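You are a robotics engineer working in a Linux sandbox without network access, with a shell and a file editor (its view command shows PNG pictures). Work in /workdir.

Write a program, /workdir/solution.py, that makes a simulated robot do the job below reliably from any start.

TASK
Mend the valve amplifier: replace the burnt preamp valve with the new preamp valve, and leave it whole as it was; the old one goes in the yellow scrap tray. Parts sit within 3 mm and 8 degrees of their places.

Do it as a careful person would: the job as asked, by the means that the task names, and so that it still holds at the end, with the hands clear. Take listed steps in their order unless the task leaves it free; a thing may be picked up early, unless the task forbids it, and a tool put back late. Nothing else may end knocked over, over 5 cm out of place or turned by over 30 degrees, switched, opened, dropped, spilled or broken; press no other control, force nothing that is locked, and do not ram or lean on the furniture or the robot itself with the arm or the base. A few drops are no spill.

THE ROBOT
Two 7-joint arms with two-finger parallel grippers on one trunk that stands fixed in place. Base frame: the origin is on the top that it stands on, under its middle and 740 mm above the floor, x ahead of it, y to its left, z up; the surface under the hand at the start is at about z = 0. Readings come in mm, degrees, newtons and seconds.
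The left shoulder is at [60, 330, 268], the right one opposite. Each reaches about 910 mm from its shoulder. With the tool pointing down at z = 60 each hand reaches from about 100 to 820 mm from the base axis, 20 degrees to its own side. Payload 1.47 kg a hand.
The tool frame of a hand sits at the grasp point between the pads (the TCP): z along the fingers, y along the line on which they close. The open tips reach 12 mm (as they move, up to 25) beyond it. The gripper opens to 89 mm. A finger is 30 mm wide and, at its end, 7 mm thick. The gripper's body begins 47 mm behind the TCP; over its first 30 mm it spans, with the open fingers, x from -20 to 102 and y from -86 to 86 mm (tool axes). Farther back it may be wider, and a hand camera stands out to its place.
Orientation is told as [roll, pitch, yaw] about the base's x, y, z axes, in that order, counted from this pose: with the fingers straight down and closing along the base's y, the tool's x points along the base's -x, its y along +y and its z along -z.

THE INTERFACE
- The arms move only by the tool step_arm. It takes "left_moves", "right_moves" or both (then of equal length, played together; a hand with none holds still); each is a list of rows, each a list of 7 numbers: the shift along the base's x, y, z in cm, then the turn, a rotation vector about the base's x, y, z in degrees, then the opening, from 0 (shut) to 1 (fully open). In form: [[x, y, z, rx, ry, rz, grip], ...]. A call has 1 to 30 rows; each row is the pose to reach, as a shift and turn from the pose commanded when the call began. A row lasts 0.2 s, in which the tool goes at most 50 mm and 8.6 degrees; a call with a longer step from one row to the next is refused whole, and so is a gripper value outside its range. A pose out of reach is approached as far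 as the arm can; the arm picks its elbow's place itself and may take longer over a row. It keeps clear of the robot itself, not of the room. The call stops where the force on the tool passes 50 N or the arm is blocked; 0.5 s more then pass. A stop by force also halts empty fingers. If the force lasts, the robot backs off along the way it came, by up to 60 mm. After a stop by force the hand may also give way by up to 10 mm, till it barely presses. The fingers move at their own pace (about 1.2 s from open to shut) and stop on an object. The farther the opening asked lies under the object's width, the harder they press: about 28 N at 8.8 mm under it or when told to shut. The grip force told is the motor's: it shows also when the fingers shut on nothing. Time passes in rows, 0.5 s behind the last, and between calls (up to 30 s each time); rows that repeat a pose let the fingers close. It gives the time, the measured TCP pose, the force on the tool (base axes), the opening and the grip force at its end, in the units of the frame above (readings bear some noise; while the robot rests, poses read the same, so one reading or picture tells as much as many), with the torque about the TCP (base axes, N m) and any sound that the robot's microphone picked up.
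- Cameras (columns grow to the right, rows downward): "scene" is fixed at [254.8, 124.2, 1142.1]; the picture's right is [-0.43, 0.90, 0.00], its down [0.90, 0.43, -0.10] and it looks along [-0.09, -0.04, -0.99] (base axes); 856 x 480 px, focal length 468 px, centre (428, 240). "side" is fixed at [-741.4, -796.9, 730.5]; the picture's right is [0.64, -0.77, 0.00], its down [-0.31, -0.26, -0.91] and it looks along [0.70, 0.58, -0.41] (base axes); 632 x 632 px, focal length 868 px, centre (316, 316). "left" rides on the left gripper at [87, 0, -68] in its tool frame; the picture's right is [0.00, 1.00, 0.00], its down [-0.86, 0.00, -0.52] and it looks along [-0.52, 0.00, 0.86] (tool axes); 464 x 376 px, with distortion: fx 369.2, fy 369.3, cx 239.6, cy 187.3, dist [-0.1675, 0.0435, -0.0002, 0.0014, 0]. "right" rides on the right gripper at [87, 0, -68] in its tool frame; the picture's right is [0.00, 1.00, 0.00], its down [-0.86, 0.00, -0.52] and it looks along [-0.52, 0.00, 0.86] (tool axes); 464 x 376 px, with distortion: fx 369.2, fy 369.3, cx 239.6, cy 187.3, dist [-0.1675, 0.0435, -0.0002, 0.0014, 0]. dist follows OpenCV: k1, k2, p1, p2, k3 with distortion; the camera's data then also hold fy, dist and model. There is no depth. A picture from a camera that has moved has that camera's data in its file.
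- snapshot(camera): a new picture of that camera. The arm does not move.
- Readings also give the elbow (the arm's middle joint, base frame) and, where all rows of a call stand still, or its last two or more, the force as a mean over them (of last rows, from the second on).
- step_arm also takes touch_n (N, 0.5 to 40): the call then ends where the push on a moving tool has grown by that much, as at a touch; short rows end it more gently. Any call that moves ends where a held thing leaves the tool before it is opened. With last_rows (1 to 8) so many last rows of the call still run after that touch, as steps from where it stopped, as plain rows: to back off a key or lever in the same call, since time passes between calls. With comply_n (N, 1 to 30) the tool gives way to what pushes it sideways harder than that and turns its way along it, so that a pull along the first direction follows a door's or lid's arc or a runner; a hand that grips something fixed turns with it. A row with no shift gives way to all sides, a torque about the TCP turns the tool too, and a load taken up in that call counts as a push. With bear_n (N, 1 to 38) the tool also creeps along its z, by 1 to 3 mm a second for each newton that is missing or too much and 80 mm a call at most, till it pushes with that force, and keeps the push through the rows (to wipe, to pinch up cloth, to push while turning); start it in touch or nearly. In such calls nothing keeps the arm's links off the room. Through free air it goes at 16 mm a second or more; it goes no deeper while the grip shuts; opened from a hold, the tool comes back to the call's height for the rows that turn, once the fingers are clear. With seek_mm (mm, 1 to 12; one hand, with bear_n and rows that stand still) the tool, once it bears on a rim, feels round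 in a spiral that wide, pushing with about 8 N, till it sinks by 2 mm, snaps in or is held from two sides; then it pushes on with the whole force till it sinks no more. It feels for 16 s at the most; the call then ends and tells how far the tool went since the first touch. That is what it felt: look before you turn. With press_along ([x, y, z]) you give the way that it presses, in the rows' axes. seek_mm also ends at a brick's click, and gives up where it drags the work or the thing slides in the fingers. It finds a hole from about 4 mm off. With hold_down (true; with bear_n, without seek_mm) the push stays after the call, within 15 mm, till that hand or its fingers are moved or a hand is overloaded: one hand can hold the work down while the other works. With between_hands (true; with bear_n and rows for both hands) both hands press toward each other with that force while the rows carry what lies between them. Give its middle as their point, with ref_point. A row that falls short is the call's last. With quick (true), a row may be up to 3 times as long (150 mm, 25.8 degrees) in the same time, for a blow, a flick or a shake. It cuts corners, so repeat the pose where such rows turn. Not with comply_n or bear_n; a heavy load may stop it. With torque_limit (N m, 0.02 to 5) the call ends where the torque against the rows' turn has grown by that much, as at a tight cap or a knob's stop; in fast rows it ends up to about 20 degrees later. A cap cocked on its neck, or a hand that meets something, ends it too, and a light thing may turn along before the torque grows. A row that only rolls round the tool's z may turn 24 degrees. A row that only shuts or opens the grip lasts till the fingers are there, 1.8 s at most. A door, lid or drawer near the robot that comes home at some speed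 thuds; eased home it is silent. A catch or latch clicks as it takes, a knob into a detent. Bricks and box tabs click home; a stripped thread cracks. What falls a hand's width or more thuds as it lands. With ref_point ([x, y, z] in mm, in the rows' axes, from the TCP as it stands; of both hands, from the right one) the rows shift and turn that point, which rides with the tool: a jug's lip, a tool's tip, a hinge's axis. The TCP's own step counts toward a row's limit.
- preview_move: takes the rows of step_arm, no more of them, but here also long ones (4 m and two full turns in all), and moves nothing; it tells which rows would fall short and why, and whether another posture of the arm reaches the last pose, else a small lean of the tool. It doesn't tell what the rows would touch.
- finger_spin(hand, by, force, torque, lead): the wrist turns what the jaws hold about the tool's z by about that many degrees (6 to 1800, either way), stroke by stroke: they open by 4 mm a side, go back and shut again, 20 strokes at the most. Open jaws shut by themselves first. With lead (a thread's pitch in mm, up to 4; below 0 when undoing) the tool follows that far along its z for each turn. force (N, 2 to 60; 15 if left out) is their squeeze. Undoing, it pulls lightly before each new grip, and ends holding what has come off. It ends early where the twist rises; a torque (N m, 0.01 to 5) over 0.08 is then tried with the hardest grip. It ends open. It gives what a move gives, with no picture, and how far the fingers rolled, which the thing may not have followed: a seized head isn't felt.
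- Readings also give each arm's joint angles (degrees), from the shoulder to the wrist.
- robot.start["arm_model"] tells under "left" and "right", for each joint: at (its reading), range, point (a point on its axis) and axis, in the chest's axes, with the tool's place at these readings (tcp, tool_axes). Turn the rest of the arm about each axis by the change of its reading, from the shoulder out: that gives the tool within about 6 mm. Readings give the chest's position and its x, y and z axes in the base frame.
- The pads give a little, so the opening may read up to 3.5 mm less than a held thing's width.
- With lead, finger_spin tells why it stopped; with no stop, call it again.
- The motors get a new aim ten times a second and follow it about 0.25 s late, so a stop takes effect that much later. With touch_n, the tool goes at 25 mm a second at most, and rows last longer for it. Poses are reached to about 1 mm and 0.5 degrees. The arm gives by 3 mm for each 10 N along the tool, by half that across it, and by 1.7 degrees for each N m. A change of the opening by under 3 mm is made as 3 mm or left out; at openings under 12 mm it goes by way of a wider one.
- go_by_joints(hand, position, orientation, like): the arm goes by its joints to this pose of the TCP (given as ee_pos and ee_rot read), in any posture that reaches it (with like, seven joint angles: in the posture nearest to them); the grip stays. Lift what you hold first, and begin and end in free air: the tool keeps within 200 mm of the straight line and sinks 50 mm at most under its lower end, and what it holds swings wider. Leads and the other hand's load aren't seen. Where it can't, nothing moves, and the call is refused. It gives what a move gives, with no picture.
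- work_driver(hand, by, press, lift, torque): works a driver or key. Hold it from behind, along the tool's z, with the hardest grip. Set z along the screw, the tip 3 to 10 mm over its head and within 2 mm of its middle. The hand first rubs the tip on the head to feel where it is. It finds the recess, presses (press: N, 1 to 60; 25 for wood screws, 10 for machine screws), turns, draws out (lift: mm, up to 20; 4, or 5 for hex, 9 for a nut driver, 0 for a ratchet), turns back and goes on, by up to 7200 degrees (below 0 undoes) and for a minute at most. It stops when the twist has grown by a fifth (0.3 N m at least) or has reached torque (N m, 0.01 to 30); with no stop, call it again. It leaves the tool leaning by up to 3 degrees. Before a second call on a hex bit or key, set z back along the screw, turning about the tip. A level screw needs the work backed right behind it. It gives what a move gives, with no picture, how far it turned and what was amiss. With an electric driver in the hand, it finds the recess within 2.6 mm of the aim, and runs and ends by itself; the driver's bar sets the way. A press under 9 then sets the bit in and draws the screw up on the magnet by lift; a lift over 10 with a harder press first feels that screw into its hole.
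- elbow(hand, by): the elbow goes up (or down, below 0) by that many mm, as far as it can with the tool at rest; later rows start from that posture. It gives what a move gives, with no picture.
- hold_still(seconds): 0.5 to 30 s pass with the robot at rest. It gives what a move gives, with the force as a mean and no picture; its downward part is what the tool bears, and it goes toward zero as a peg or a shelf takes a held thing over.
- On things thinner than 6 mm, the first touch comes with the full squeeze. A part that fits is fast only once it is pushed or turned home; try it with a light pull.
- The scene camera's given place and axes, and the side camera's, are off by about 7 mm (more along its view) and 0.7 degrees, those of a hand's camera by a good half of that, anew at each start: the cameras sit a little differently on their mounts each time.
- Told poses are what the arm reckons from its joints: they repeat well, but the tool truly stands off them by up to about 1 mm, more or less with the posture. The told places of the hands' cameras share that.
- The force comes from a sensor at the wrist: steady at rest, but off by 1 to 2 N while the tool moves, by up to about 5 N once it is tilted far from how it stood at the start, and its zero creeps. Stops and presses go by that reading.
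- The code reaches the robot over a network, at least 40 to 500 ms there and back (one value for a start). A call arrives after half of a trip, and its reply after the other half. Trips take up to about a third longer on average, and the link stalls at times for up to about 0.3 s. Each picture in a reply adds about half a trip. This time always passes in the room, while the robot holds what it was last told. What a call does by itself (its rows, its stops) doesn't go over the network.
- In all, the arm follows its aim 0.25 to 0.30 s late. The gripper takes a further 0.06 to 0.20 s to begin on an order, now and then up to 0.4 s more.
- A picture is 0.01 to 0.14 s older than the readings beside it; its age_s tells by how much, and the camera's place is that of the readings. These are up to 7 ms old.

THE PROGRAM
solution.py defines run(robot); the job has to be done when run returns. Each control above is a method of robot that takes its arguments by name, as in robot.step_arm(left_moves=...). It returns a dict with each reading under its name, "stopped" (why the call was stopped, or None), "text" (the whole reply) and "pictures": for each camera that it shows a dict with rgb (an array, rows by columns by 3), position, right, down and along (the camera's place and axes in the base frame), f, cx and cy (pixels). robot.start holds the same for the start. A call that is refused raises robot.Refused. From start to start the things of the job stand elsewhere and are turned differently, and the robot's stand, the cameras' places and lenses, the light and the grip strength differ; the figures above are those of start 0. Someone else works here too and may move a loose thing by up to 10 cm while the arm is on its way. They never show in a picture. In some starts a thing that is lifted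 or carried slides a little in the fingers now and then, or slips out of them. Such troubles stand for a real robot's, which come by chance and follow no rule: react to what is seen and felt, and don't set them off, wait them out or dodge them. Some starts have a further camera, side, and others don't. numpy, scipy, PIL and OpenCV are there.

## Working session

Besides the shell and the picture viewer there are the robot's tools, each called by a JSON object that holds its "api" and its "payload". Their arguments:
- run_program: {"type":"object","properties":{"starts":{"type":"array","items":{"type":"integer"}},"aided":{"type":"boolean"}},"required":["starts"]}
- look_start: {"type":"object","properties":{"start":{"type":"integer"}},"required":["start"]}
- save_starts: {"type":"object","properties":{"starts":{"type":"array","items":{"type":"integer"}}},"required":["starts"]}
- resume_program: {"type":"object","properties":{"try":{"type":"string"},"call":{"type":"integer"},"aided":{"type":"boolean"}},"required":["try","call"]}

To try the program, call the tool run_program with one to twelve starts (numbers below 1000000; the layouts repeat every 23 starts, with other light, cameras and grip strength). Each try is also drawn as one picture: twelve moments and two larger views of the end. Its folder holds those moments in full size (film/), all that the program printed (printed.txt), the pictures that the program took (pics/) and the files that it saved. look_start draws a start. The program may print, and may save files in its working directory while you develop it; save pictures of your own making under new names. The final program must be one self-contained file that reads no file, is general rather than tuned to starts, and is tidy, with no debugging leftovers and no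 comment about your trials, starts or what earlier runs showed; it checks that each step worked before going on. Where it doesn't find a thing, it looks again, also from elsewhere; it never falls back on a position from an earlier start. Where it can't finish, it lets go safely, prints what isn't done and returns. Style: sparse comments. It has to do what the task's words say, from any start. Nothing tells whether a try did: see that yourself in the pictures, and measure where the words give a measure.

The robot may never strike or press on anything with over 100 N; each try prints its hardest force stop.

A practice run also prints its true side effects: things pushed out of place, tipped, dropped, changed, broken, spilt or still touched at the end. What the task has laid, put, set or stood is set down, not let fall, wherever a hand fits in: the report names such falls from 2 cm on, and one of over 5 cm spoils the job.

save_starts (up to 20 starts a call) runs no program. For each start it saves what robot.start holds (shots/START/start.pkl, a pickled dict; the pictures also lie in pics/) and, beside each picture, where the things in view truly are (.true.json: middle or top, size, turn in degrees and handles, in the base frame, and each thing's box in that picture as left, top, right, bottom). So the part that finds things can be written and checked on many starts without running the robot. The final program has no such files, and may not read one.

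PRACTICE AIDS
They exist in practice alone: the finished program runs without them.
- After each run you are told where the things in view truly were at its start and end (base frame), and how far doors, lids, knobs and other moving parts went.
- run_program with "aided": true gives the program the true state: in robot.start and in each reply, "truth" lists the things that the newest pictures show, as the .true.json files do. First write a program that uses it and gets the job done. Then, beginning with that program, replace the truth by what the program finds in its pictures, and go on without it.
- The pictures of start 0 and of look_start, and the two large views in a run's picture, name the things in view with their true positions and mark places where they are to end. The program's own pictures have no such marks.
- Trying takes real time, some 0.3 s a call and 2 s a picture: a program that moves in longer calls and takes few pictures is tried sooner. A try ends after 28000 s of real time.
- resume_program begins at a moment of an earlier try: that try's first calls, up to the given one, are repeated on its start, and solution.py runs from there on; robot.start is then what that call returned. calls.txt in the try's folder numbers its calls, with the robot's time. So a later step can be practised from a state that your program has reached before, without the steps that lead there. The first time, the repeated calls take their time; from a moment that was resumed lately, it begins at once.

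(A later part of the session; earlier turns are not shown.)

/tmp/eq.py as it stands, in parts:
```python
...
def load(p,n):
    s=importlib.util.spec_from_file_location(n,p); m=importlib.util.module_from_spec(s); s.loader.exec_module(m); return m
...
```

{"api": "run_program", "payload": {"starts": [1012,1013,1014,1015,1016,1017,1018,1019,1020,1021,1022,1023]}}

```text
start 1012: the program ran to its end; ended at 298 s after 181 calls; force stops 0; side effects: none; picture: runs/050_start1012/film.png
truly, at the start (base frame, mm): new preamp valve middle [107.0, -235.0, 39.0], turned -140.0 degrees; valve cage middle [135.0, 20.0, 115.0], turned -90.0 degrees; yellow scrap tray top [265.0, -332.0, 4.0], turned 90.0 degrees; amplifier leaflet middle [458.0, 176.0, 133.0], turned -109.0 degrees; blue mini plug middle [374.0, -328.0, 5.0], turned 90.0 degrees; blue mini plug middle [374.0, -292.0, 5.0], turned 90.0 degrees; blue mini plug middle [374.0, -258.0, 5.0], turned 90.0 degrees; yellow scrap tray middle [265.0, -332.0, 13.0], turned -90.0 degrees; blue mini plug middle [374.0, -222.0, 5.0], turned 90.0 degrees; blue harness lead middle [449.0, -309.0, 2.0]; blue mini plug middle [374.0, -188.0, 5.0], turned 90.0 degrees; blue harness lead middle [449.0, -239.0, 2.0]; blue mini plug middle [374.0, -152.0, 5.0], turned 90.0 degrees; blue harness lead middle [449.0, -169.0, 2.0]; spare valve board middle [111.0, -202.0, 11.0], turned -77.0 degrees; valve amplifier middle [158.0, 20.0, 59.0], turned -90.0 degrees
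truly, at the end (base frame, mm): new preamp valve middle [135.0, 76.0, 89.0], turned -91.0 degrees; valve cage middle [135.0, 20.0, 115.0], turned -90.0 degrees; burnt preamp valve middle [267.0, -333.0, 31.0], turned -88.0 degrees; yellow scrap tray top [265.0, -332.0, 4.0], turned 90.0 degrees; valve amplifier middle [158.0, 20.0, 59.0], turned -90.0 degrees; spare valve board middle [111.0, -202.0, 11.0], turned -77.0 degrees; amplifier leaflet middle [458.0, 176.0, 133.0], turned -109.0 degrees; blue mini plug middle [374.0, -152.0, 5.0], turned 90.0 degrees; blue mini plug middle [374.0, -188.0, 5.0], turned 90.0 degrees
The amplifier is mended.

start 1013: the program ran to its end; ended at 271 s after 139 calls; force stops 0; side effects: none; picture: runs/050_start1013/film.png
truly, at the start (base frame, mm): new preamp valve middle [131.0, -202.0, 39.0], turned -113.0 degrees; power valve middle [135.0, 20.0, 100.0], turned -90.0 degrees; rectifier valve middle [135.0, -36.0, 96.0], turned -90.0 degrees; valve cage middle [135.0, 20.0, 115.0], turned -90.0 degrees; yellow scrap tray top [265.0, -332.0, 4.0], turned 90.0 degrees; amplifier leaflet middle [460.0, 141.0, 133.0], turned -88.0 degrees; blue mini plug middle [374.0, -292.0, 5.0], turned 90.0 degrees; blue mini plug middle [374.0, -328.0, 5.0], turned 90.0 degrees; blue mini plug middle [374.0, -258.0, 5.0], turned 90.0 degrees; blue mini plug middle [374.0, -222.0, 5.0], turned 90.0 degrees; yellow scrap tray middle [265.0, -332.0, 13.0], turned -90.0 degrees; blue harness lead middle [449.0, -309.0, 2.0]; blue mini plug middle [374.0, -188.0, 5.0], turned 90.0 degrees; blue harness lead middle [449.0, -239.0, 2.0]; blue mini plug middle [374.0, -152.0, 5.0], turned 90.0 degrees; blue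 harness lead middle [449.0, -169.0, 2.0]
truly, at the end (base frame, mm): new preamp valve middle [131.0, -202.0, 39.0], turned -113.0 degrees; power valve middle [135.0, 20.0, 100.0], turned -90.0 degrees; rectifier valve middle [135.0, -36.0, 96.0], turned -90.0 degrees; valve shield middle [135.0, 76.0, 89.0], turned -90.0 degrees; valve cage middle [87.0, 203.0, 51.0], turned -161.0 degrees; burnt preamp valve middle [135.0, 76.0, 89.0], turned -90.0 degrees; yellow scrap tray top [265.0, -332.0, 4.0], turned 90.0 degrees; valve amplifier middle [158.0, 20.0, 59.0], turned -90.0 degrees
Trouble: the cage did not come up.
Trouble: the arm was stopped on its way.
Trouble: the cage is out of reach.
Trouble: the cage is out of reach.
Trouble: the cage is out of reach.
Trouble: the cage is out of reach.
Not done: take the cage off, take the shield off, put the burnt valve in the scrap tray, fit the new valve, put the shield back, put the cage back.

start 1014: the program ran to its end; ended at 385 s after 222 calls; force stops 0; side effects: none; picture: runs/050_start1014/film.png
truly, at the start (base frame, mm): new preamp valve middle [115.0, -221.0, 39.0], turned 76.0 degrees; valve cage middle [135.0, 70.0, 115.0], turned -90.0 degrees; yellow scrap tray top [265.0, -282.0, 4.0], turned 90.0 degrees; amplifier leaflet middle [466.0, 230.0, 133.0], turned -84.0 degrees; blue mini plug middle [374.0, -172.0, 5.0], turned 90.0 degrees; blue mini plug middle [374.0, -208.0, 5.0], turned 90.0 degrees; blue mini plug middle [374.0, -138.0, 5.0], turned 90.0 degrees; blue mini plug middle [374.0, -242.0, 5.0], turned 90.0 degrees; blue mini plug middle [374.0, -102.0, 5.0], turned 90.0 degrees; blue mini plug middle [374.0, -278.0, 5.0], turned 90.0 degrees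; blue harness lead middle [449.0, -189.0, 2.0]; yellow scrap tray middle [265.0, -282.0, 13.0], turned -90.0 degrees; blue harness lead middle [449.0, -119.0, 2.0]; blue harness lead middle [449.0, -259.0, 2.0]; valve amplifier middle [158.0, 70.0, 59.0], turned -90.0 degrees
truly, at the end (base frame, mm): new preamp valve middle [135.0, 126.0, 89.0], turned -90.0 degrees; valve cage middle [135.0, 70.0, 115.0], turned -90.0 degrees; burnt preamp valve middle [267.0, -282.0, 31.0], turned -88.0 degrees; yellow scrap tray top [265.0, -282.0, 4.0], turned 90.0 degrees; valve amplifier middle [158.0, 70.0, 59.0], turned -90.0 degrees; spare valve board middle [127.0, -186.0, 11.0], turned -105.0 degrees; blue mini plug middle [374.0, -102.0, 5.0], turned 90.0 degrees; amplifier leaflet middle [466.0, 230.0, 133.0], turned -84.0 degrees; blue mini plug middle [374.0, -138.0, 5.0], turned 90.0 degrees
Trouble: the cage did not come up.
The amplifier is mended.

start 1015: the program ran to its end; ended at 317 s after 196 calls; force stops 0; side effects: none; picture: runs/050_start1015/film.png
truly, at the start (base frame, mm): new preamp valve middle [148.0, -101.0, 27.0], turned -39.0 degrees; valve cage middle [135.0, 70.0, 115.0], turned -90.0 degrees; yellow scrap tray top [265.0, -282.0, 4.0], turned 90.0 degrees; amplifier leaflet middle [450.0, 165.0, 133.0], turned -97.0 degrees; valve amplifier middle [158.0, 70.0, 59.0], turned -90.0 degrees; blue mini plug middle [374.0, -102.0, 5.0], turned 90.0 degrees; blue mini plug middle [374.0, -138.0, 5.0], turned 90.0 degrees; blue mini plug middle [374.0, -172.0, 5.0], turned 90.0 degrees
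truly, at the end (base frame, mm): new preamp valve middle [135.0, 126.0, 89.0], turned -90.0 degrees; valve cage middle [135.0, 70.0, 115.0], turned -90.0 degrees; burnt preamp valve middle [267.0, -283.0, 31.0], turned -88.0 degrees; yellow scrap tray top [265.0, -282.0, 4.0], turned 90.0 degrees; valve amplifier middle [158.0, 70.0, 59.0], turned -90.0 degrees; spare valve board middle [92.0, -160.0, 11.0], turned -92.0 degrees; amplifier leaflet middle [450.0, 165.0, 133.0], turned -97.0 degrees; blue mini plug middle [374.0, -102.0, 5.0], turned 90.0 degrees; blue mini plug middle [374.0, -138.0, 5.0], turned 90.0 degrees
The amplifier is mended.

start 1016: the program ran to its end; ended at 250 s after 154 calls; force stops 0; side effects: none; picture: runs/050_start1016/film.png
truly, at the start (base frame, mm): new preamp valve middle [142.0, -214.0, 27.0], turned 44.0 degrees; valve cage middle [135.0, 70.0, 115.0], turned -90.0 degrees; yellow scrap tray top [265.0, -282.0, 4.0], turned 90.0 degrees; amplifier leaflet middle [453.0, 154.0, 133.0], turned -87.0 degrees; valve amplifier middle [158.0, 70.0, 59.0], turned -90.0 degrees; blue mini plug middle [374.0, -172.0, 5.0], turned 90.0 degrees; blue mini plug middle [374.0, -138.0, 5.0], turned 90.0 degrees; blue mini plug middle [374.0, -208.0, 5.0], turned 90.0 degrees; blue mini plug middle [374.0, -102.0, 5.0], turned 90.0 degrees; blue mini plug middle [374.0, -242.0, 5.0], turned 90.0 degrees; blue harness lead middle [449.0, -189.0, 2.0]; blue mini plug middle [374.0, -278.0, 5.0], turned 90.0 degrees; blue harness lead middle [449.0, -119.0, 2.0]; yellow scrap tray middle [265.0, -282.0, 13.0], turned -90.0 degrees; blue harness lead middle [449.0, -259.0, 2.0]
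truly, at the end (base frame, mm): new preamp valve middle [135.0, 126.0, 89.0], turned -89.0 degrees; valve cage middle [135.0, 70.0, 115.0], turned -90.0 degrees; burnt preamp valve middle [266.0, -283.0, 31.0], turned -88.0 degrees; yellow scrap tray top [265.0, -282.0, 4.0], turned 90.0 degrees; valve amplifier middle [158.0, 70.0, 59.0], turned -90.0 degrees; spare valve board middle [90.0, -156.0, 11.0], turned -84.0 degrees; amplifier leaflet middle [453.0, 154.0, 133.0], turned -87.0 degrees; blue mini plug middle [374.0, -102.0, 5.0], turned 90.0 degrees; blue mini plug middle [374.0, -138.0, 5.0], turned 90.0 degrees
The amplifier is mended.

start 1017: the program ran to its end; ended at 320 s after 191 calls; force stops 0; side effects: none; picture: runs/050_start1017/film.png
truly, at the start (base frame, mm): new preamp valve middle [112.0, -139.0, 24.0], turned 14.0 degrees; valve cage middle [135.0, 20.0, 115.0], turned -90.0 degrees; yellow scrap tray top [265.0, -332.0, 4.0], turned 90.0 degrees; amplifier leaflet middle [443.0, 118.0, 133.0], turned -92.0 degrees; valve amplifier middle [158.0, 20.0, 59.0], turned -90.0 degrees; blue mini plug middle [374.0, -152.0, 5.0], turned 90.0 degrees; blue harness lead middle [449.0, -169.0, 2.0]; blue mini plug middle [374.0, -188.0, 5.0], turned 90.0 degrees; yellow scrap tray middle [265.0, -332.0, 13.0], turned -90.0 degrees; blue mini plug middle [374.0, -258.0, 5.0], turned 90.0 degrees; blue mini plug middle [374.0, -222.0, 5.0], turned 90.0 degrees; blue mini plug middle [374.0, -292.0, 5.0], turned 90.0 degrees; blue mini plug middle [374.0, -328.0, 5.0], turned 90.0 degrees; blue harness lead middle [449.0, -239.0, 2.0]
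truly, at the end (base frame, mm): new preamp valve middle [135.0, 76.0, 89.0], turned -91.0 degrees; valve cage middle [135.0, 20.0, 115.0], turned -90.0 degrees; burnt preamp valve middle [268.0, -333.0, 31.0], turned -92.0 degrees; yellow scrap tray top [265.0, -332.0, 4.0], turned 90.0 degrees; valve amplifier middle [158.0, 20.0, 59.0], turned -90.0 degrees; spare valve board middle [88.0, -213.0, 11.0], turned -89.0 degrees; amplifier leaflet middle [443.0, 118.0, 133.0], turned -92.0 degrees; blue mini plug middle [374.0, -152.0, 5.0], turned 90.0 degrees; blue mini plug middle [374.0, -188.0, 5.0], turned 90.0 degrees
The amplifier is mended.

start 1018: the program ran to its end; ended at 277 s after 154 calls; force stops 0; side effects: none; picture: runs/050_start1018/film.png
truly, at the start (base frame, mm): new preamp valve middle [83.0, -166.0, 39.0], turned -61.0 degrees; power valve middle [135.0, 70.0, 100.0], turned -90.0 degrees; rectifier valve middle [135.0, 14.0, 96.0], turned -90.0 degrees; valve shield middle [135.0, 126.0, 89.0], turned -90.0 degrees; valve cage middle [135.0, 70.0, 115.0], turned -90.0 degrees; yellow scrap tray top [265.0, -282.0, 4.0], turned 90.0 degrees; blue mini plug middle [374.0, -138.0, 5.0], turned 90.0 degrees; blue mini plug middle [374.0, -102.0, 5.0], turned 90.0 degrees; blue mini plug middle [374.0, -172.0, 5.0], turned 90.0 degrees; blue mini plug middle [374.0, -208.0, 5.0], turned 90.0 degrees; blue harness lead middle [449.0, -120.0, 2.0]; blue harness lead middle [449.0, -190.0, 2.0]; blue mini plug middle [374.0, -242.0, 5.0], turned 90.0 degrees; amplifier leaflet middle [457.0, 176.0, 133.0], turned -93.0 degrees; blue mini plug middle [374.0, -278.0, 5.0], turned 90.0 degrees; blue harness lead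 middle [449.0, -260.0, 2.0]
truly, at the end (base frame, mm): new preamp valve middle [135.0, 126.0, 89.0], turned -90.0 degrees; power valve middle [135.0, 70.0, 100.0], turned -90.0 degrees; rectifier valve middle [135.0, 14.0, 96.0], turned -90.0 degrees; valve shield middle [135.0, 126.0, 89.0], turned -90.0 degrees; valve cage middle [135.0, 70.0, 115.0], turned -90.0 degrees; burnt preamp valve middle [266.0, -282.0, 31.0], turned -88.0 degrees; yellow scrap tray top [265.0, -282.0, 4.0], turned 90.0 degrees; valve amplifier middle [158.0, 70.0, 59.0], turned -90.0 degrees; spare valve board middle [110.0, -146.0, 11.0], turned -102.0 degrees; amplifier leaflet middle [457.0, 176.0, 133.0], turned -93.0 degrees; blue mini plug middle [374.0, -138.0, 5.0], turned 90.0 degrees
The amplifier is mended.

start 1019: the program ran to its end; ended at 350 s after 182 calls; force stops 0; side effects: none; picture: runs/050_start1019/film.png
truly, at the start (base frame, mm): new preamp valve middle [67.0, -219.0, 39.0], turned -20.0 degrees; power valve middle [135.0, 20.0, 100.0], turned -90.0 degrees; rectifier valve middle [135.0, -36.0, 96.0], turned -90.0 degrees; valve shield middle [135.0, 76.0, 89.0], turned -90.0 degrees; valve cage middle [135.0, 20.0, 115.0], turned -90.0 degrees; yellow scrap tray top [265.0, -332.0, 4.0], turned 90.0 degrees; amplifier leaflet middle [456.0, 154.0, 133.0], turned -69.0 degrees; blue harness lead middle [449.0, -169.0, 2.0]; blue mini plug middle [374.0, -152.0, 5.0], turned 90.0 degrees; blue mini plug middle [374.0, -328.0, 5.0], turned 90.0 degrees; yellow scrap tray middle [265.0, -332.0, 13.0], turned -90.0 degrees; blue mini plug middle [374.0, -292.0, 5.0], turned 90.0 degrees; blue mini plug middle [374.0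, -258.0, 5.0], turned 90.0 degrees; blue mini plug middle [374.0, -188.0, 5.0], turned 90.0 degrees; blue mini plug middle [374.0, -222.0, 5.0], turned 90.0 degrees; blue harness lead middle [449.0, -309.0, 2.0]
truly, at the end (base frame, mm): new preamp valve middle [135.0, 76.0, 89.0], turned -89.0 degrees; power valve middle [135.0, 20.0, 100.0], turned -90.0 degrees; rectifier valve middle [135.0, -36.0, 96.0], turned -90.0 degrees; valve shield middle [135.0, 76.0, 89.0], turned -93.0 degrees; valve cage middle [135.0, 20.0, 115.0], turned -90.0 degrees; burnt preamp valve middle [267.0, -332.0, 31.0], turned -91.0 degrees; yellow scrap tray top [265.0, -332.0, 4.0], turned 90.0 degrees; valve amplifier middle [158.0, 20.0, 59.0], turned -90.0 degrees; spare valve board middle [102.0, -213.0, 11.0], turned -92.0 degrees; amplifier leaflet middle [456.0, 154.0, 133.0], turned -69.0 degrees; blue mini plug middle [374.0, -152.0, 5.0], turned 90.0 degrees; blue mini plug middle [374.0, -188.0, 5.0], turned 90.0 degrees
The amplifier is mended.

start 1020: the program ran to its end; ended at 295 s after 178 calls; force stops 0; side effects: none; picture: runs/050_start1020/film.png
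truly, at the start (base frame, mm): new preamp valve middle [145.0, -181.0, 39.0], turned 73.0 degrees; valve cage middle [135.0, 20.0, 115.0], turned -90.0 degrees; yellow scrap tray top [265.0, -332.0, 4.0], turned 90.0 degrees; amplifier leaflet middle [449.0, 138.0, 133.0], turned -91.0 degrees; valve amplifier middle [158.0, 20.0, 59.0], turned -90.0 degrees; blue mini plug middle [374.0, -222.0, 5.0], turned 90.0 degrees; blue mini plug middle [374.0, -258.0, 5.0], turned 90.0 degrees; blue mini plug middle [374.0, -188.0, 5.0], turned 90.0 degrees; blue mini plug middle [374.0, -292.0, 5.0], turned 90.0 degrees; yellow scrap tray middle [265.0, -332.0, 13.0], turned -90.0 degrees; blue mini plug middle [374.0, -152.0, 5.0], turned 90.0 degrees; blue mini plug middle [374.0, -328.0, 5.0], turned 90.0 degrees; blue harness lead middle [449.0, -239.0, 2.0]; blue harness lead middle [449.0, -169.0, 2.0]; blue harness lead middle [449.0, -309.0, 2.0]
truly, at the end (base frame, mm): new preamp valve middle [135.0, 76.0, 89.0], turned -91.0 degrees; valve cage middle [135.0, 20.0, 115.0], turned -90.0 degrees; burnt preamp valve middle [269.0, -333.0, 31.0], turned -72.0 degrees; yellow scrap tray top [265.0, -332.0, 4.0], turned 90.0 degrees; valve amplifier middle [158.0, 20.0, 59.0], turned -90.0 degrees; spare valve board middle [106.0, -206.0, 11.0], turned -91.0 degrees; amplifier leaflet middle [449.0, 138.0, 133.0], turned -91.0 degrees; blue mini plug middle [374.0, -152.0, 5.0], turned 90.0 degrees; blue mini plug middle [374.0, -188.0, 5.0], turned 90.0 degrees
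Trouble: the arm was stopped on its way.
The amplifier is mended.

start 1021: the program ran to its end; ended at 292 s after 160 calls; force stops 0; side effects: none; picture: runs/050_start1021/film.png
truly, at the start (base frame, mm): new preamp valve middle [69.0, -158.0, 39.0], turned 141.0 degrees; power valve middle [135.0, 20.0, 100.0], turned -90.0 degrees; rectifier valve middle [135.0, -36.0, 96.0], turned -90.0 degrees; valve shield middle [135.0, 76.0, 89.0], turned -90.0 degrees; valve cage middle [135.0, 20.0, 115.0], turned -90.0 degrees; yellow scrap tray top [265.0, -332.0, 4.0], turned 90.0 degrees; blue mini plug middle [374.0, -292.0, 5.0], turned 90.0 degrees; blue mini plug middle [374.0, -258.0, 5.0], turned 90.0 degrees; blue mini plug middle [374.0, -328.0, 5.0], turned 90.0 degrees; blue mini plug middle [374.0, -222.0, 5.0], turned 90.0 degrees; blue mini plug middle [374.0, -188.0, 5.0], turned 90.0 degrees; blue harness lead middle [449.0, -309.0, 2.0]; blue harness lead middle [449.0, -239.0, 2.0]; yellow scrap tray middle [265.0, -332.0, 13.0], turned -90.0 degrees; blue mini plug middle [374.0, -152.0, 5.0], turned 90.0 degrees; blue harness lead middle [449.0, -169.0, 2.0]
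truly, at the end (base frame, mm): new preamp valve middle [135.0, 76.0, 89.0], turned -90.0 degrees; power valve middle [135.0, 20.0, 100.0], turned -90.0 degrees; rectifier valve middle [135.0, -36.0, 96.0], turned -90.0 degrees; valve shield middle [135.0, 76.0, 89.0], turned -90.0 degrees; valve cage middle [135.0, 20.0, 115.0], turned -90.0 degrees; burnt preamp valve middle [267.0, -333.0, 31.0], turned -88.0 degrees; yellow scrap tray top [265.0, -332.0, 4.0], turned 90.0 degrees; valve amplifier middle [158.0, 20.0, 59.0], turned -90.0 degrees; spare valve board middle [96.0, -199.0, 11.0], turned -93.0 degrees; amplifier leaflet middle [462.0, 165.0, 133.0], turned -102.0 degrees; blue mini plug middle [374.0, -152.0, 5.0], turned 90.0 degrees; blue mini plug middle [374.0, -188.0, 5.0], turned 90.0 degrees
The amplifier is mended.

start 1022: the program ran to its end; ended at 282 s after 160 calls; force stops 0; side effects: none; picture: runs/050_start1022/film.png
truly, at the start (base frame, mm): new preamp valve middle [43.0, -174.0, 27.0], turned 100.0 degrees; power valve middle [135.0, 70.0, 100.0], turned -90.0 degrees; rectifier valve middle [135.0, 14.0, 96.0], turned -90.0 degrees; valve shield middle [135.0, 126.0, 89.0], turned -90.0 degrees; valve cage middle [135.0, 70.0, 115.0], turned -90.0 degrees; yellow scrap tray top [265.0, -282.0, 4.0], turned 90.0 degrees; amplifier leaflet middle [445.0, 136.0, 133.0], turned -90.0 degrees; blue mini plug middle [374.0, -102.0, 5.0], turned 90.0 degrees; blue mini plug middle [374.0, -138.0, 5.0], turned 90.0 degrees; blue mini plug middle [374.0, -172.0, 5.0], turned 90.0 degrees; blue harness lead middle [449.0, -119.0, 2.0]; blue mini plug middle [374.0, -208.0, 5.0], turned 90.0 degrees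; blue harness lead middle [449.0, -189.0, 2.0]; blue mini plug middle [374.0, -242.0, 5.0], turned 90.0 degrees; blue mini plug middle [374.0, -278.0, 5.0], turned 90.0 degrees; blue harness lead middle [449.0, -259.0, 2.0]
truly, at the end (base frame, mm): new preamp valve middle [135.0, 126.0, 89.0], turned -91.0 degrees; power valve middle [135.0, 70.0, 100.0], turned -90.0 degrees; rectifier valve middle [135.0, 14.0, 96.0], turned -90.0 degrees; valve shield middle [135.0, 126.0, 89.0], turned -99.0 degrees; valve cage middle [135.0, 70.0, 115.0], turned -90.0 degrees; burnt preamp valve middle [268.0, -282.0, 31.0], turned -106.0 degrees; yellow scrap tray top [265.0, -282.0, 4.0], turned 90.0 degrees; valve amplifier middle [158.0, 70.0, 59.0], turned -90.0 degrees; amplifier leaflet middle [445.0, 136.0, 133.0], turned -90.0 degrees; spare valve board middle [98.0, -213.0, 11.0], turned -103.0 degrees; blue mini plug middle [374.0, -102.0, 5.0], turned 90.0 degrees; blue mini plug middle [374.0, -138.0, 5.0], turned 90.0 degrees
The amplifier is mended.

start 1023: the program ran to its end; ended at 324 s after 184 calls; force stops 0; side effects: none; picture: runs/050_start1023/film.png
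truly, at the start (base frame, mm): new preamp valve middle [159.0, -254.0, 39.0], turned 90.0 degrees; valve cage middle [135.0, 20.0, 115.0], turned -90.0 degrees; yellow scrap tray top [265.0, -332.0, 4.0], turned 90.0 degrees; blue mini plug middle [374.0, -292.0, 5.0], turned 90.0 degrees; blue mini plug middle [374.0, -258.0, 5.0], turned 90.0 degrees; blue mini plug middle [374.0, -328.0, 5.0], turned 90.0 degrees; blue mini plug middle [374.0, -222.0, 5.0], turned 90.0 degrees; amplifier leaflet middle [451.0, 173.0, 133.0], turned -104.0 degrees; yellow scrap tray middle [265.0, -332.0, 13.0], turned -90.0 degrees; blue harness lead middle [449.0, -309.0, 2.0]; blue mini plug middle [374.0, -188.0, 5.0], turned 90.0 degrees; blue harness lead middle [449.0, -239.0, 2.0]; blue mini plug middle [374.0, -152.0, 5.0], turned 90.0 degrees; blue harness lead middle [449.0, -169.0, 2.0]; valve amplifier middle [158.0, 20.0, 59.0], turned -90.0 degrees; spare valve board middle [124.0, -209.0, 11.0], turned -83.0 degrees
truly, at the end (base frame, mm): new preamp valve middle [135.0, 76.0, 89.0], turned -89.0 degrees; valve cage middle [135.0, 20.0, 115.0], turned -90.0 degrees; burnt preamp valve middle [268.0, -333.0, 31.0], turned -89.0 degrees; yellow scrap tray top [265.0, -332.0, 4.0], turned 90.0 degrees; valve amplifier middle [158.0, 20.0, 59.0], turned -90.0 degrees; spare valve board middle [124.0, -209.0, 11.0], turned -83.0 degrees; amplifier leaflet middle [451.0, 173.0, 133.0], turned -104.0 degrees; blue mini plug middle [374.0, -152.0, 5.0], turned 90.0 degrees; blue mini plug middle [374.0, -188.0, 5.0], turned 90.0 degrees
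The amplifier is mended.
```

View /workdir/runs/050_start1013/film.png

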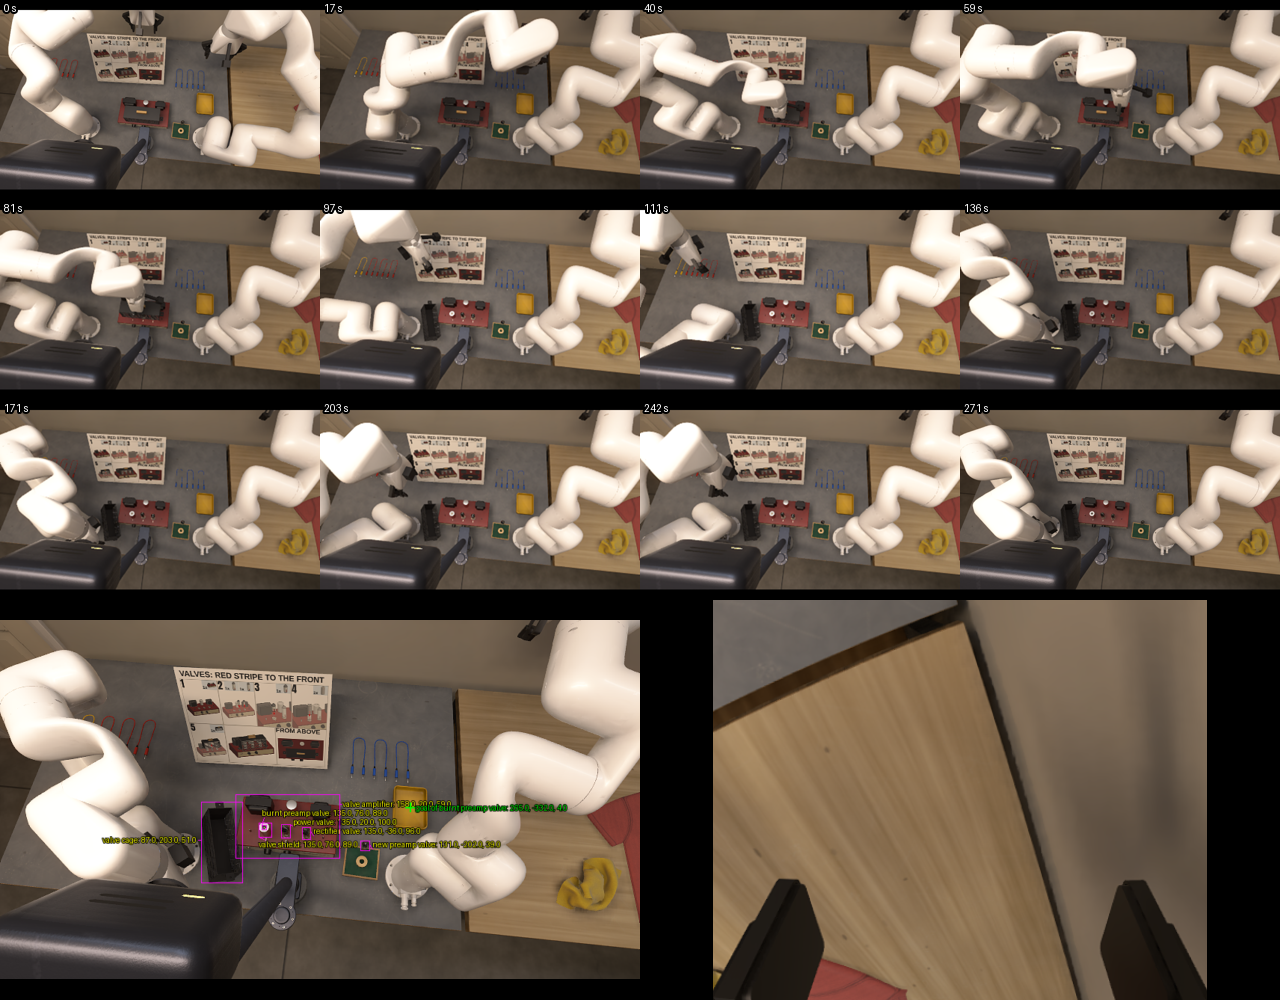

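```bash
cd /workdir/runs/050_start1013; ls . pics film; cat calls.txt | cut -c1-200 | sed -n 20,140p; cp /workdir/solution.py /workdir/dev/old/final_050.py; mkdir -p /workdir/dev/old/j; cp /workdir/dev/p*.py /workdir/dev/old/j/
```

```text
.:
calls.txt
film
film.png
pics
printed.txt
solution.py

film:
00_0s.png
01_17s.png
02_40s.png
03_59s.png
04_81s.png
05_97s.png
06_111s.png
07_136s.png
08_171s.png
09_203s.png
10_242s.png
11_271s.png

pics:
000_left.json
000_left.png
000_right.json
000_right.png
000_scene.json
000_scene.png
000_side.json
000_side.png
006_left.json
006_left.png
009_left.json
009_left.png
011_left.json
011_left.png
015_left.json
015_left.png
019_left.json
019_left.png
022_left.json
022_left.png
027_left.json
027_left.png
032_left.json
032_left.png
040_left.json
040_left.png
043_left.json
043_left.png
047_left.json
047_left.png
052_left.json
052_left.png
057_left.json
057_left.png
067_left.json
067_left.png
072_left.json
072_left.png
077_left.json
077_left.png
081_left.json
081_left.png
085_left.json
085_left.png
090_left.json
090_left.png
096_left.json
096_left.png
101_left.json
101_left.png
104_left.json
104_left.png
108_left.json
108_left.png
111_left.json
111_left.png
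116_left.json
116_left.png
122_left.json
122_left.png
127_left.json
127_left.png
130_left.json
130_left.png
134_left.json
134_left.png
137_left.json
137_left.png
142_left.json
142_left.png
148_left.json
148_left.png
152_left.json
152_left.png
156_left.json
156_left.png
159_left.json
159_left.png
162_left.json
162_left.png
167_left.json
167_left.png
20 34.2 s preview_move
21 35.6 s step_arm
22 35.8 s snapshot
23 37.1 s step_arm
24 39.9 s step_arm
25 41.4 s step_arm
26 41.6 s snapshot
27 45.7 s step_arm
28 46.6 s step_arm
29 48.8 s step_arm
30 49.3 s preview_move
31 53.2 s step_arm
32 53.4 s snapshot
33 53.9 s preview_move
34 57.9 s step_arm
35 58.0 s snapshot
36 58.6 s preview_move
37 62.4 s step_arm
38 62.6 s snapshot
39 65.8 s step_arm
40 66.2 s preview_move
41 70.1 s step_arm
42 70.3 s snapshot
43 71.7 s step_arm
44 74.4 s step_arm
45 75.9 s step_arm
46 76.2 s snapshot
47 80.7 s step_arm
48 81.4 s preview_move
49 83.6 s step_arm
50 84.5 s step_arm
51 86.7 s step_arm
52 87.2 s preview_move
53 91.4 s step_arm
54 91.5 s snapshot
55 92.2 s preview_move
56 97.4 s step_arm
57 97.6 s snapshot
58 98.3 s preview_move
59 103.4 s step_arm
60 104.6 s step_arm
61 104.8 s snapshot
62 110.5 s preview_move
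63 113.1 s step_arm
64 113.3 s snapshot
65 113.9 s preview_move
66 118.7 s step_arm
67 118.9 s snapshot
68 119.6 s preview_move
69 124.8 s step_arm
70 126.3 s step_arm
71 126.5 s snapshot
72 136.2 s step_arm
73 137.2 s step_arm
74 137.6 s preview_move
75 139.2 s step_arm
76 139.4 s snapshot
77 140.1 s preview_move
78 145.3 s step_arm
79 146.5 s step_arm
80 146.7 s snapshot
81 147.3 s preview_move
82 152.1 s step_arm
83 152.3 s snapshot
84 157.7 s preview_move
85 159.4 s step_arm
86 159.6 s snapshot
87 160.3 s preview_move
88 165.0 s step_arm
89 165.2 s snapshot
90 165.9 s preview_move
91 171.1 s step_arm
92 172.2 s step_arm
93 172.4 s snapshot
94 181.4 s step_arm
95 182.3 s step_arm
96 182.8 s preview_move
97 184.5 s step_arm
98 184.7 s snapshot
99 185.4 s preview_move
100 190.6 s step_arm
101 191.7 s step_arm
102 191.9 s snapshot
103 192.6 s preview_move
104 197.3 s step_arm
105 197.5 s snapshot
106 202.6 s preview_move
107 204.4 s step_arm
108 204.6 s snapshot
109 205.2 s preview_move
110 210.0 s step_arm
111 210.2 s snapshot
112 210.9 s preview_move
113 216.1 s step_arm
114 217.2 s step_arm
115 217.4 s snapshot
116 225.6 s step_arm
117 226.6 s step_arm
118 227.0 s preview_move
119 228.8 s step_arm
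120 228.9 s snapshot
121 229.7 s preview_move
122 234.8 s step_arm
123 235.9 s step_arm
124 236.1 s snapshot
125 236.7 s preview_move
126 241.5 s step_arm
127 241.7 s snapshot
128 246.9 s preview_move
129 248.7 s step_arm
130 248.9 s snapshot
131 249.4 s preview_move
132 254.2 s step_arm
133 254.4 s snapshot
134 255.0 s preview_move
135 260.2 s step_arm
136 261.4 s step_arm
137 261.6 s snapshot
138 270.1 s step_arm
139 271.1 s step_arm
```

```bash
cd /workdir/runs; for r in $(ls | cut -c1-3 | sort -u | tail -24); do n=$(ls -d ${r}_* | wc -l); f=$(ls -d ${r}_* | head -1); h=$(grep -c "^def hook" $f/solution.py); nd=$(grep -l "Not done" ${r}_*/printed.txt 2>/dev/null | cut -d/ -f1 | tr '\n' ' '); tr=$(cat ${r}_*/printed.txt | grep -c -i "stopped on its way\|slipped out\|did not come up"); echo "$r n=$n hook=$h slips=$tr fails: $nd"; done; cat /workdir/dev/hook_cage.py
```

```text
027 n=6 hook=0 slips=2 fails: 027_start78 
028 n=7 hook=0 slips=0 fails: 
029 n=8 hook=1 slips=8 fails: 029_start0 029_start1 029_start4 029_start6 029_start7 029_start8 
030 n=8 hook=1 slips=16 fails: 030_start1 030_start2 030_start3 030_start4 030_start6 030_start8 
031 n=12 hook=0 slips=8 fails: 031_start202 
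032 n=12 hook=0 slips=0 fails: 032_start221 
033 n=12 hook=0 slips=2 fails: 033_start235 
034 n=12 hook=0 slips=2 fails: 
035 n=12 hook=0 slips=2 fails: 035_start250 
036 n=4 hook=1 slips=5 fails: 036_start2 036_start3 
037 n=6 hook=1 slips=0 fails: 037_start2 037_start3 037_start7 
038 n=6 hook=1 slips=0 fails: 038_start10 038_start7 
039 n=6 hook=1 slips=9 fails: 039_start10 039_start12 
040 n=12 hook=0 slips=1 fails: 040_start268 040_start271 
041 n=6 hook=1 slips=6 fails: 041_start6 
042 n=6 hook=1 slips=7 fails: 042_start1 042_start3 042_start4 
043 n=6 hook=1 slips=8 fails: 043_start1 043_start4 
044 n=10 hook=1 slips=22 fails: 044_start271 044_start275 044_start276 044_start279 044_start280 
045 n=12 hook=1 slips=14 fails: 045_start283 045_start284 045_start287 045_start289 045_start290 045_start291 045_start293 
046 n=12 hook=0 slips=5 fails: 
047 n=12 hook=0 slips=2 fails: 
048 n=12 hook=1 slips=14 fails: 
049 n=12 hook=0 slips=1 fails: 
050 n=12 hook=0 slips=4 fails: 050_start1013 

def hook(job):
    rng=np.random.default_rng(int(job.robot.start['pictures']['left']['rgb'].sum()))
    spy=job.robot; real=spy.__getattr__('step_arm')
    k=int(rng.integers(0,2))
    plan=[['cage',k,int(rng.integers(14,30)) if k else int(rng.integers(17,33))]]
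    log('PLAN',plan); st=dict(last=None,count={})
    def step(**kw):
        part=job.held; rows=kw['left_moves']
        if part is not st['last'] and part: st['count'][part.name]=st['count'].get(part.name,-1)+1
        st['last']=part
        for pl in plan:
            if part and pl[0]==part.name and st['count'][part.name]>=pl[1] and len(kw)==1 and rows[0][6]==0 and len(rows)>2:
                if pl[2]>=len(rows): pl[2]-=len(rows); continue
                k=pl[2]; plan.remove(pl)
                rows=rows[:k]+[r[:6]+[(part.span+12)/OPEN] for r in (rows+rows[-1:]*2)[k:k+2]]
                real(left_moves=rows); o=real(left_moves=[[0,0,0,0,0,0,0]]); log('DROP',part.name,o['left_ee_pos'])
                return dict(o,stopped='left the tool')
        return real(**kw)
    spy.step_arm=step
    job.take_shield_off=job.fit_new_valve=job.put_shield_on=lambda:None
    job.scrap_old_valve=lambda:None
```

```bash
cd /workdir/runs/050_start1013; python3 - <<'EOF'
import cv2,numpy as np,json
n=['067','072','077','081','085','090']
ims=[cv2.imread(f'pics/{k}_left.png') for k in n]
cv2.imwrite('/tmp/m.png',np.vstack([np.hstack(ims[:3]),np.hstack(ims[3:])]))
for k in n: print(json.load(open(f'pics/{k}_left.json'))['position'])
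EOF
```

```text
[33.7, 199.0, 441.1]
[341.2, 124.5, 440.5]
[213.9, 434.5, 440.1]
[163.5, 319.1, 486.5]
[219.1, 68.2, 419.6]
[-91.9, 237.7, 418.7]
```

View /tmp/m.png

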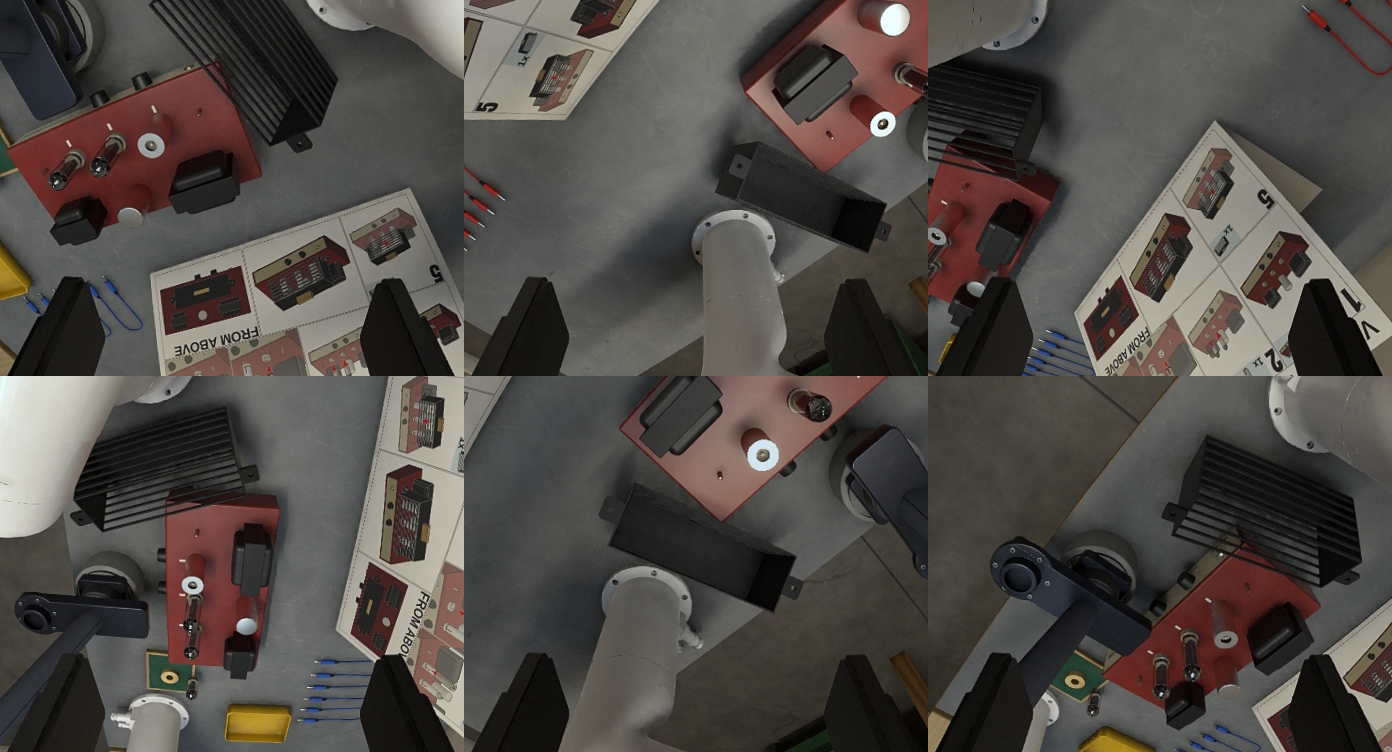

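```bash
cd /workdir/runs; for r in 027_start78 031_start202 032_start221 033_start235 035_start250 040_start268 040_start271; do echo "== $r"; grep TROUBLE $r/log.txt | cut -c1-120 | head -7; done; echo; for d in 02[78]_* 03[1-5]_* 040_* 046_* 049_*; do grep -B1 "TROUBLE" $d/log.txt | grep -B1 "stopped on its\|slipped\|not come up" | grep -v "^--" | awk -v d=$d 'NR%2{a=$0;next}{split(a,b,"["); print d, "["b[2], substr($0,1,90)}' | head -2; done
```

```text
== 027_start78
TROUBLE the arm was stopped on its way | T [274.0, 199.0, 14.0] 25.0 89
TROUBLE the shield is not where it was seen | T [213.0, 273.0, 13.0] -140.0 90
TROUBLE the shield is not where it was seen | T [213.0, 273.0, 13.0] -140.0 90
TROUBLE the shield is not where it was seen | T [213.0, 273.0, 13.0] -140.0 90
== 031_start202
TROUBLE the cage did not come up | T [290.0, 489.0, 55.0] -90.0 0
TROUBLE the cage did not come up | T [198.0, 487.0, 35.0] -89.0 93
TROUBLE the cage is not to be seen standing anywhere | T [201.0, 487.0, 33.0] -89.0 90
TROUBLE the cage is not to be seen standing anywhere | T [201.0, 487.0, 33.0] -89.0 90
== 032_start221
TROUBLE the new valve does not sit right | T [135.0, 76.0, 89.0] -78.0 0
TROUBLE the new valve does not sit right | T [136.0, 76.0, 89.0] -89.0 2
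TROUBLE the new valve does not sit right | T [136.0, 76.0, 89.0] -90.0 2
TROUBLE the new valve does not sit right | T [136.0, 76.0, 89.0] -90.0 3
== 033_start235
TROUBLE the cage is not to be seen standing anywhere | T [135.0, 20.0, 115.0] -90.0 0
TROUBLE the new valve is nowhere to be seen | T [112.0, -139.0, 24.0] 14.0 42
TROUBLE the new valve is nowhere to be seen | T [112.0, -139.0, 24.0] 14.0 42
TROUBLE the new valve is out of reach | T [112.0, -139.0, 24.0] 14.0 42
TROUBLE the new valve is out of reach | T [112.0, -139.0, 24.0] 14.0 42
== 035_start250
TROUBLE the arm was stopped on its way | T [187.0, 436.0, 33.0] -88.0 90
TROUBLE the cage is not to be seen standing anywhere | T [187.0, 436.0, 33.0] -88.0 90
TROUBLE the cage is not to be seen standing anywhere | T [187.0, 436.0, 33.0] -88.0 90
TROUBLE the cage is not to be seen standing anywhere | T [187.0, 436.0, 33.0] -88.0 90
== 040_start268
TROUBLE the arm was stopped on its way | T [312.0, 205.0, 13.0] -124.0 90
TROUBLE the shield is nowhere to be seen | T [164.0, 648.0, 29.0] -12.0 180
TROUBLE the shield is nowhere to be seen | T [164.0, 648.0, 29.0] -12.0 180
TROUBLE the shield is nowhere to be seen | T [164.0, 648.0, 29.0] -12.0 180
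TROUBLE the shield is nowhere to be seen | T [164.0, 648.0, 29.0] -12.0 180
TROUBLE the shield is nowhere to be seen | T [164.0, 648.0, 29.0] -12.0 180
== 040_start271
TROUBLE the new valve is nowhere to be seen | T [-42.0, -156.0, 11.0] 42.0 90
TROUBLE the new valve is nowhere to be seen | T [-42.0, -156.0, 11.0] 42.0 90
TROUBLE the new valve is nowhere to be seen | T [-42.0, -156.0, 11.0] 42.0 90
TROUBLE the new valve is nowhere to be seen | T [-42.0, -156.0, 11.0] 42.0 90
TROUBLE the new valve is nowhere to be seen | T [-42.0, -156.0, 11.0] 42.0 90
TROUBLE the new valve is nowhere to be seen | T [-42.0, -156.0, 11.0] 42.0 90

027_start78 [241.5, 199.6, 148.0]  TROUBLE the arm was stopped on its way | T [274.0, 199.0, 14.0] 25.0 89
027_start82 [255.0, 531.6, 163.8]  TROUBLE the cage did not come up | T [254.0, 531.0, 55.0] -90.0 0
031_start200 [135.1, 19.6, 275.8]  TROUBLE the cage did not come up | T [135.0, 20.0, 116.0] -90.0 0
031_start200 [232.7, 283.7, 247.2]  TROUBLE the arm was stopped on its way | T [259.0, 383.0, 55.0] -90.0 0
031_start202 [291.0, 489.6, 164.3]  TROUBLE the cage did not come up | T [290.0, 489.0, 55.0] -90.0 0
031_start202 [290.6, 488.2, 215.7]  TROUBLE the cage did not come up | T [198.0, 487.0, 35.0] -89.0 93
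031_start203 [135.5, 19.7, 223.8]  TROUBLE the cage did not come up | T [135.0, 20.0, 115.0] -90.0 0
031_start203 [290.8, 488.3, 151.6]  TROUBLE the cage did not come up | T [291.0, 489.0, 55.0] -90.0 0
031_start207 [286.1, 238.1, 96.8]  TROUBLE the arm was stopped on its way | T [283.0, 265.0, 13.0] -34.0 90
031_start210 [254.5, 531.4, 142.2]  TROUBLE the arm was stopped on its way | T [256.0, 531.0, 55.0] -90.0 0
033_start233 [257.5, 526.0, 141.6]  TROUBLE the arm was stopped on its way | T [259.0, 533.0, 55.0] -89.0 0
033_start234 [135.2, 70.0, 222.5]  TROUBLE the cage did not come up | T [135.0, 70.0, 116.0] -90.0 0
034_start244 [135.5, 20.2, 227.6]  TROUBLE the cage did not come up | T [135.0, 20.0, 116.0] -90.0 0
034_start258 [249.7, 362.8, 182.7]  TROUBLE the arm was stopped on its way | T [281.0, 452.0, 55.0] -90.0 0
035_start250 [253.6, 359.2, 222.1]  TROUBLE the arm was stopped on its way | T [187.0, 436.0, 33.0] -88.0 90
035_start256 [234.1, 245.9, 147.6]  TROUBLE the arm was stopped on its way | T [259.0, 312.0, 13.0] -2.0 90
040_start268 [230.8, 212.8, 133.0]  TROUBLE the arm was stopped on its way | T [312.0, 205.0, 13.0] -124.0 90
046_start295 [294.1, 482.6, 142.5]  TROUBLE the cage did not come up | T [292.0, 481.0, 55.0] -88.0 0
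046_start295 [290.8, 481.3, 142.3]  TROUBLE the cage did not come up | T [295.0, 481.0, 55.0] -89.0 0
046_start303 [269.7, 514.7, 144.5]  TROUBLE the cage did not come up | T [271.0, 515.0, 55.0] -91.0 0
046_start303 [261.3, 346.9, 229.2]  TROUBLE the arm was stopped on its way | T [279.0, 435.0, 55.0] -90.0 0
046_start305 [259.3, 376.3, 210.2]  TROUBLE the arm was stopped on its way | T [269.0, 474.0, 55.0] -89.0 0
049_start317 [289.1, 491.9, 142.2]  TROUBLE the cage did not come up | T [288.0, 493.0, 55.0] -90.0 0
```

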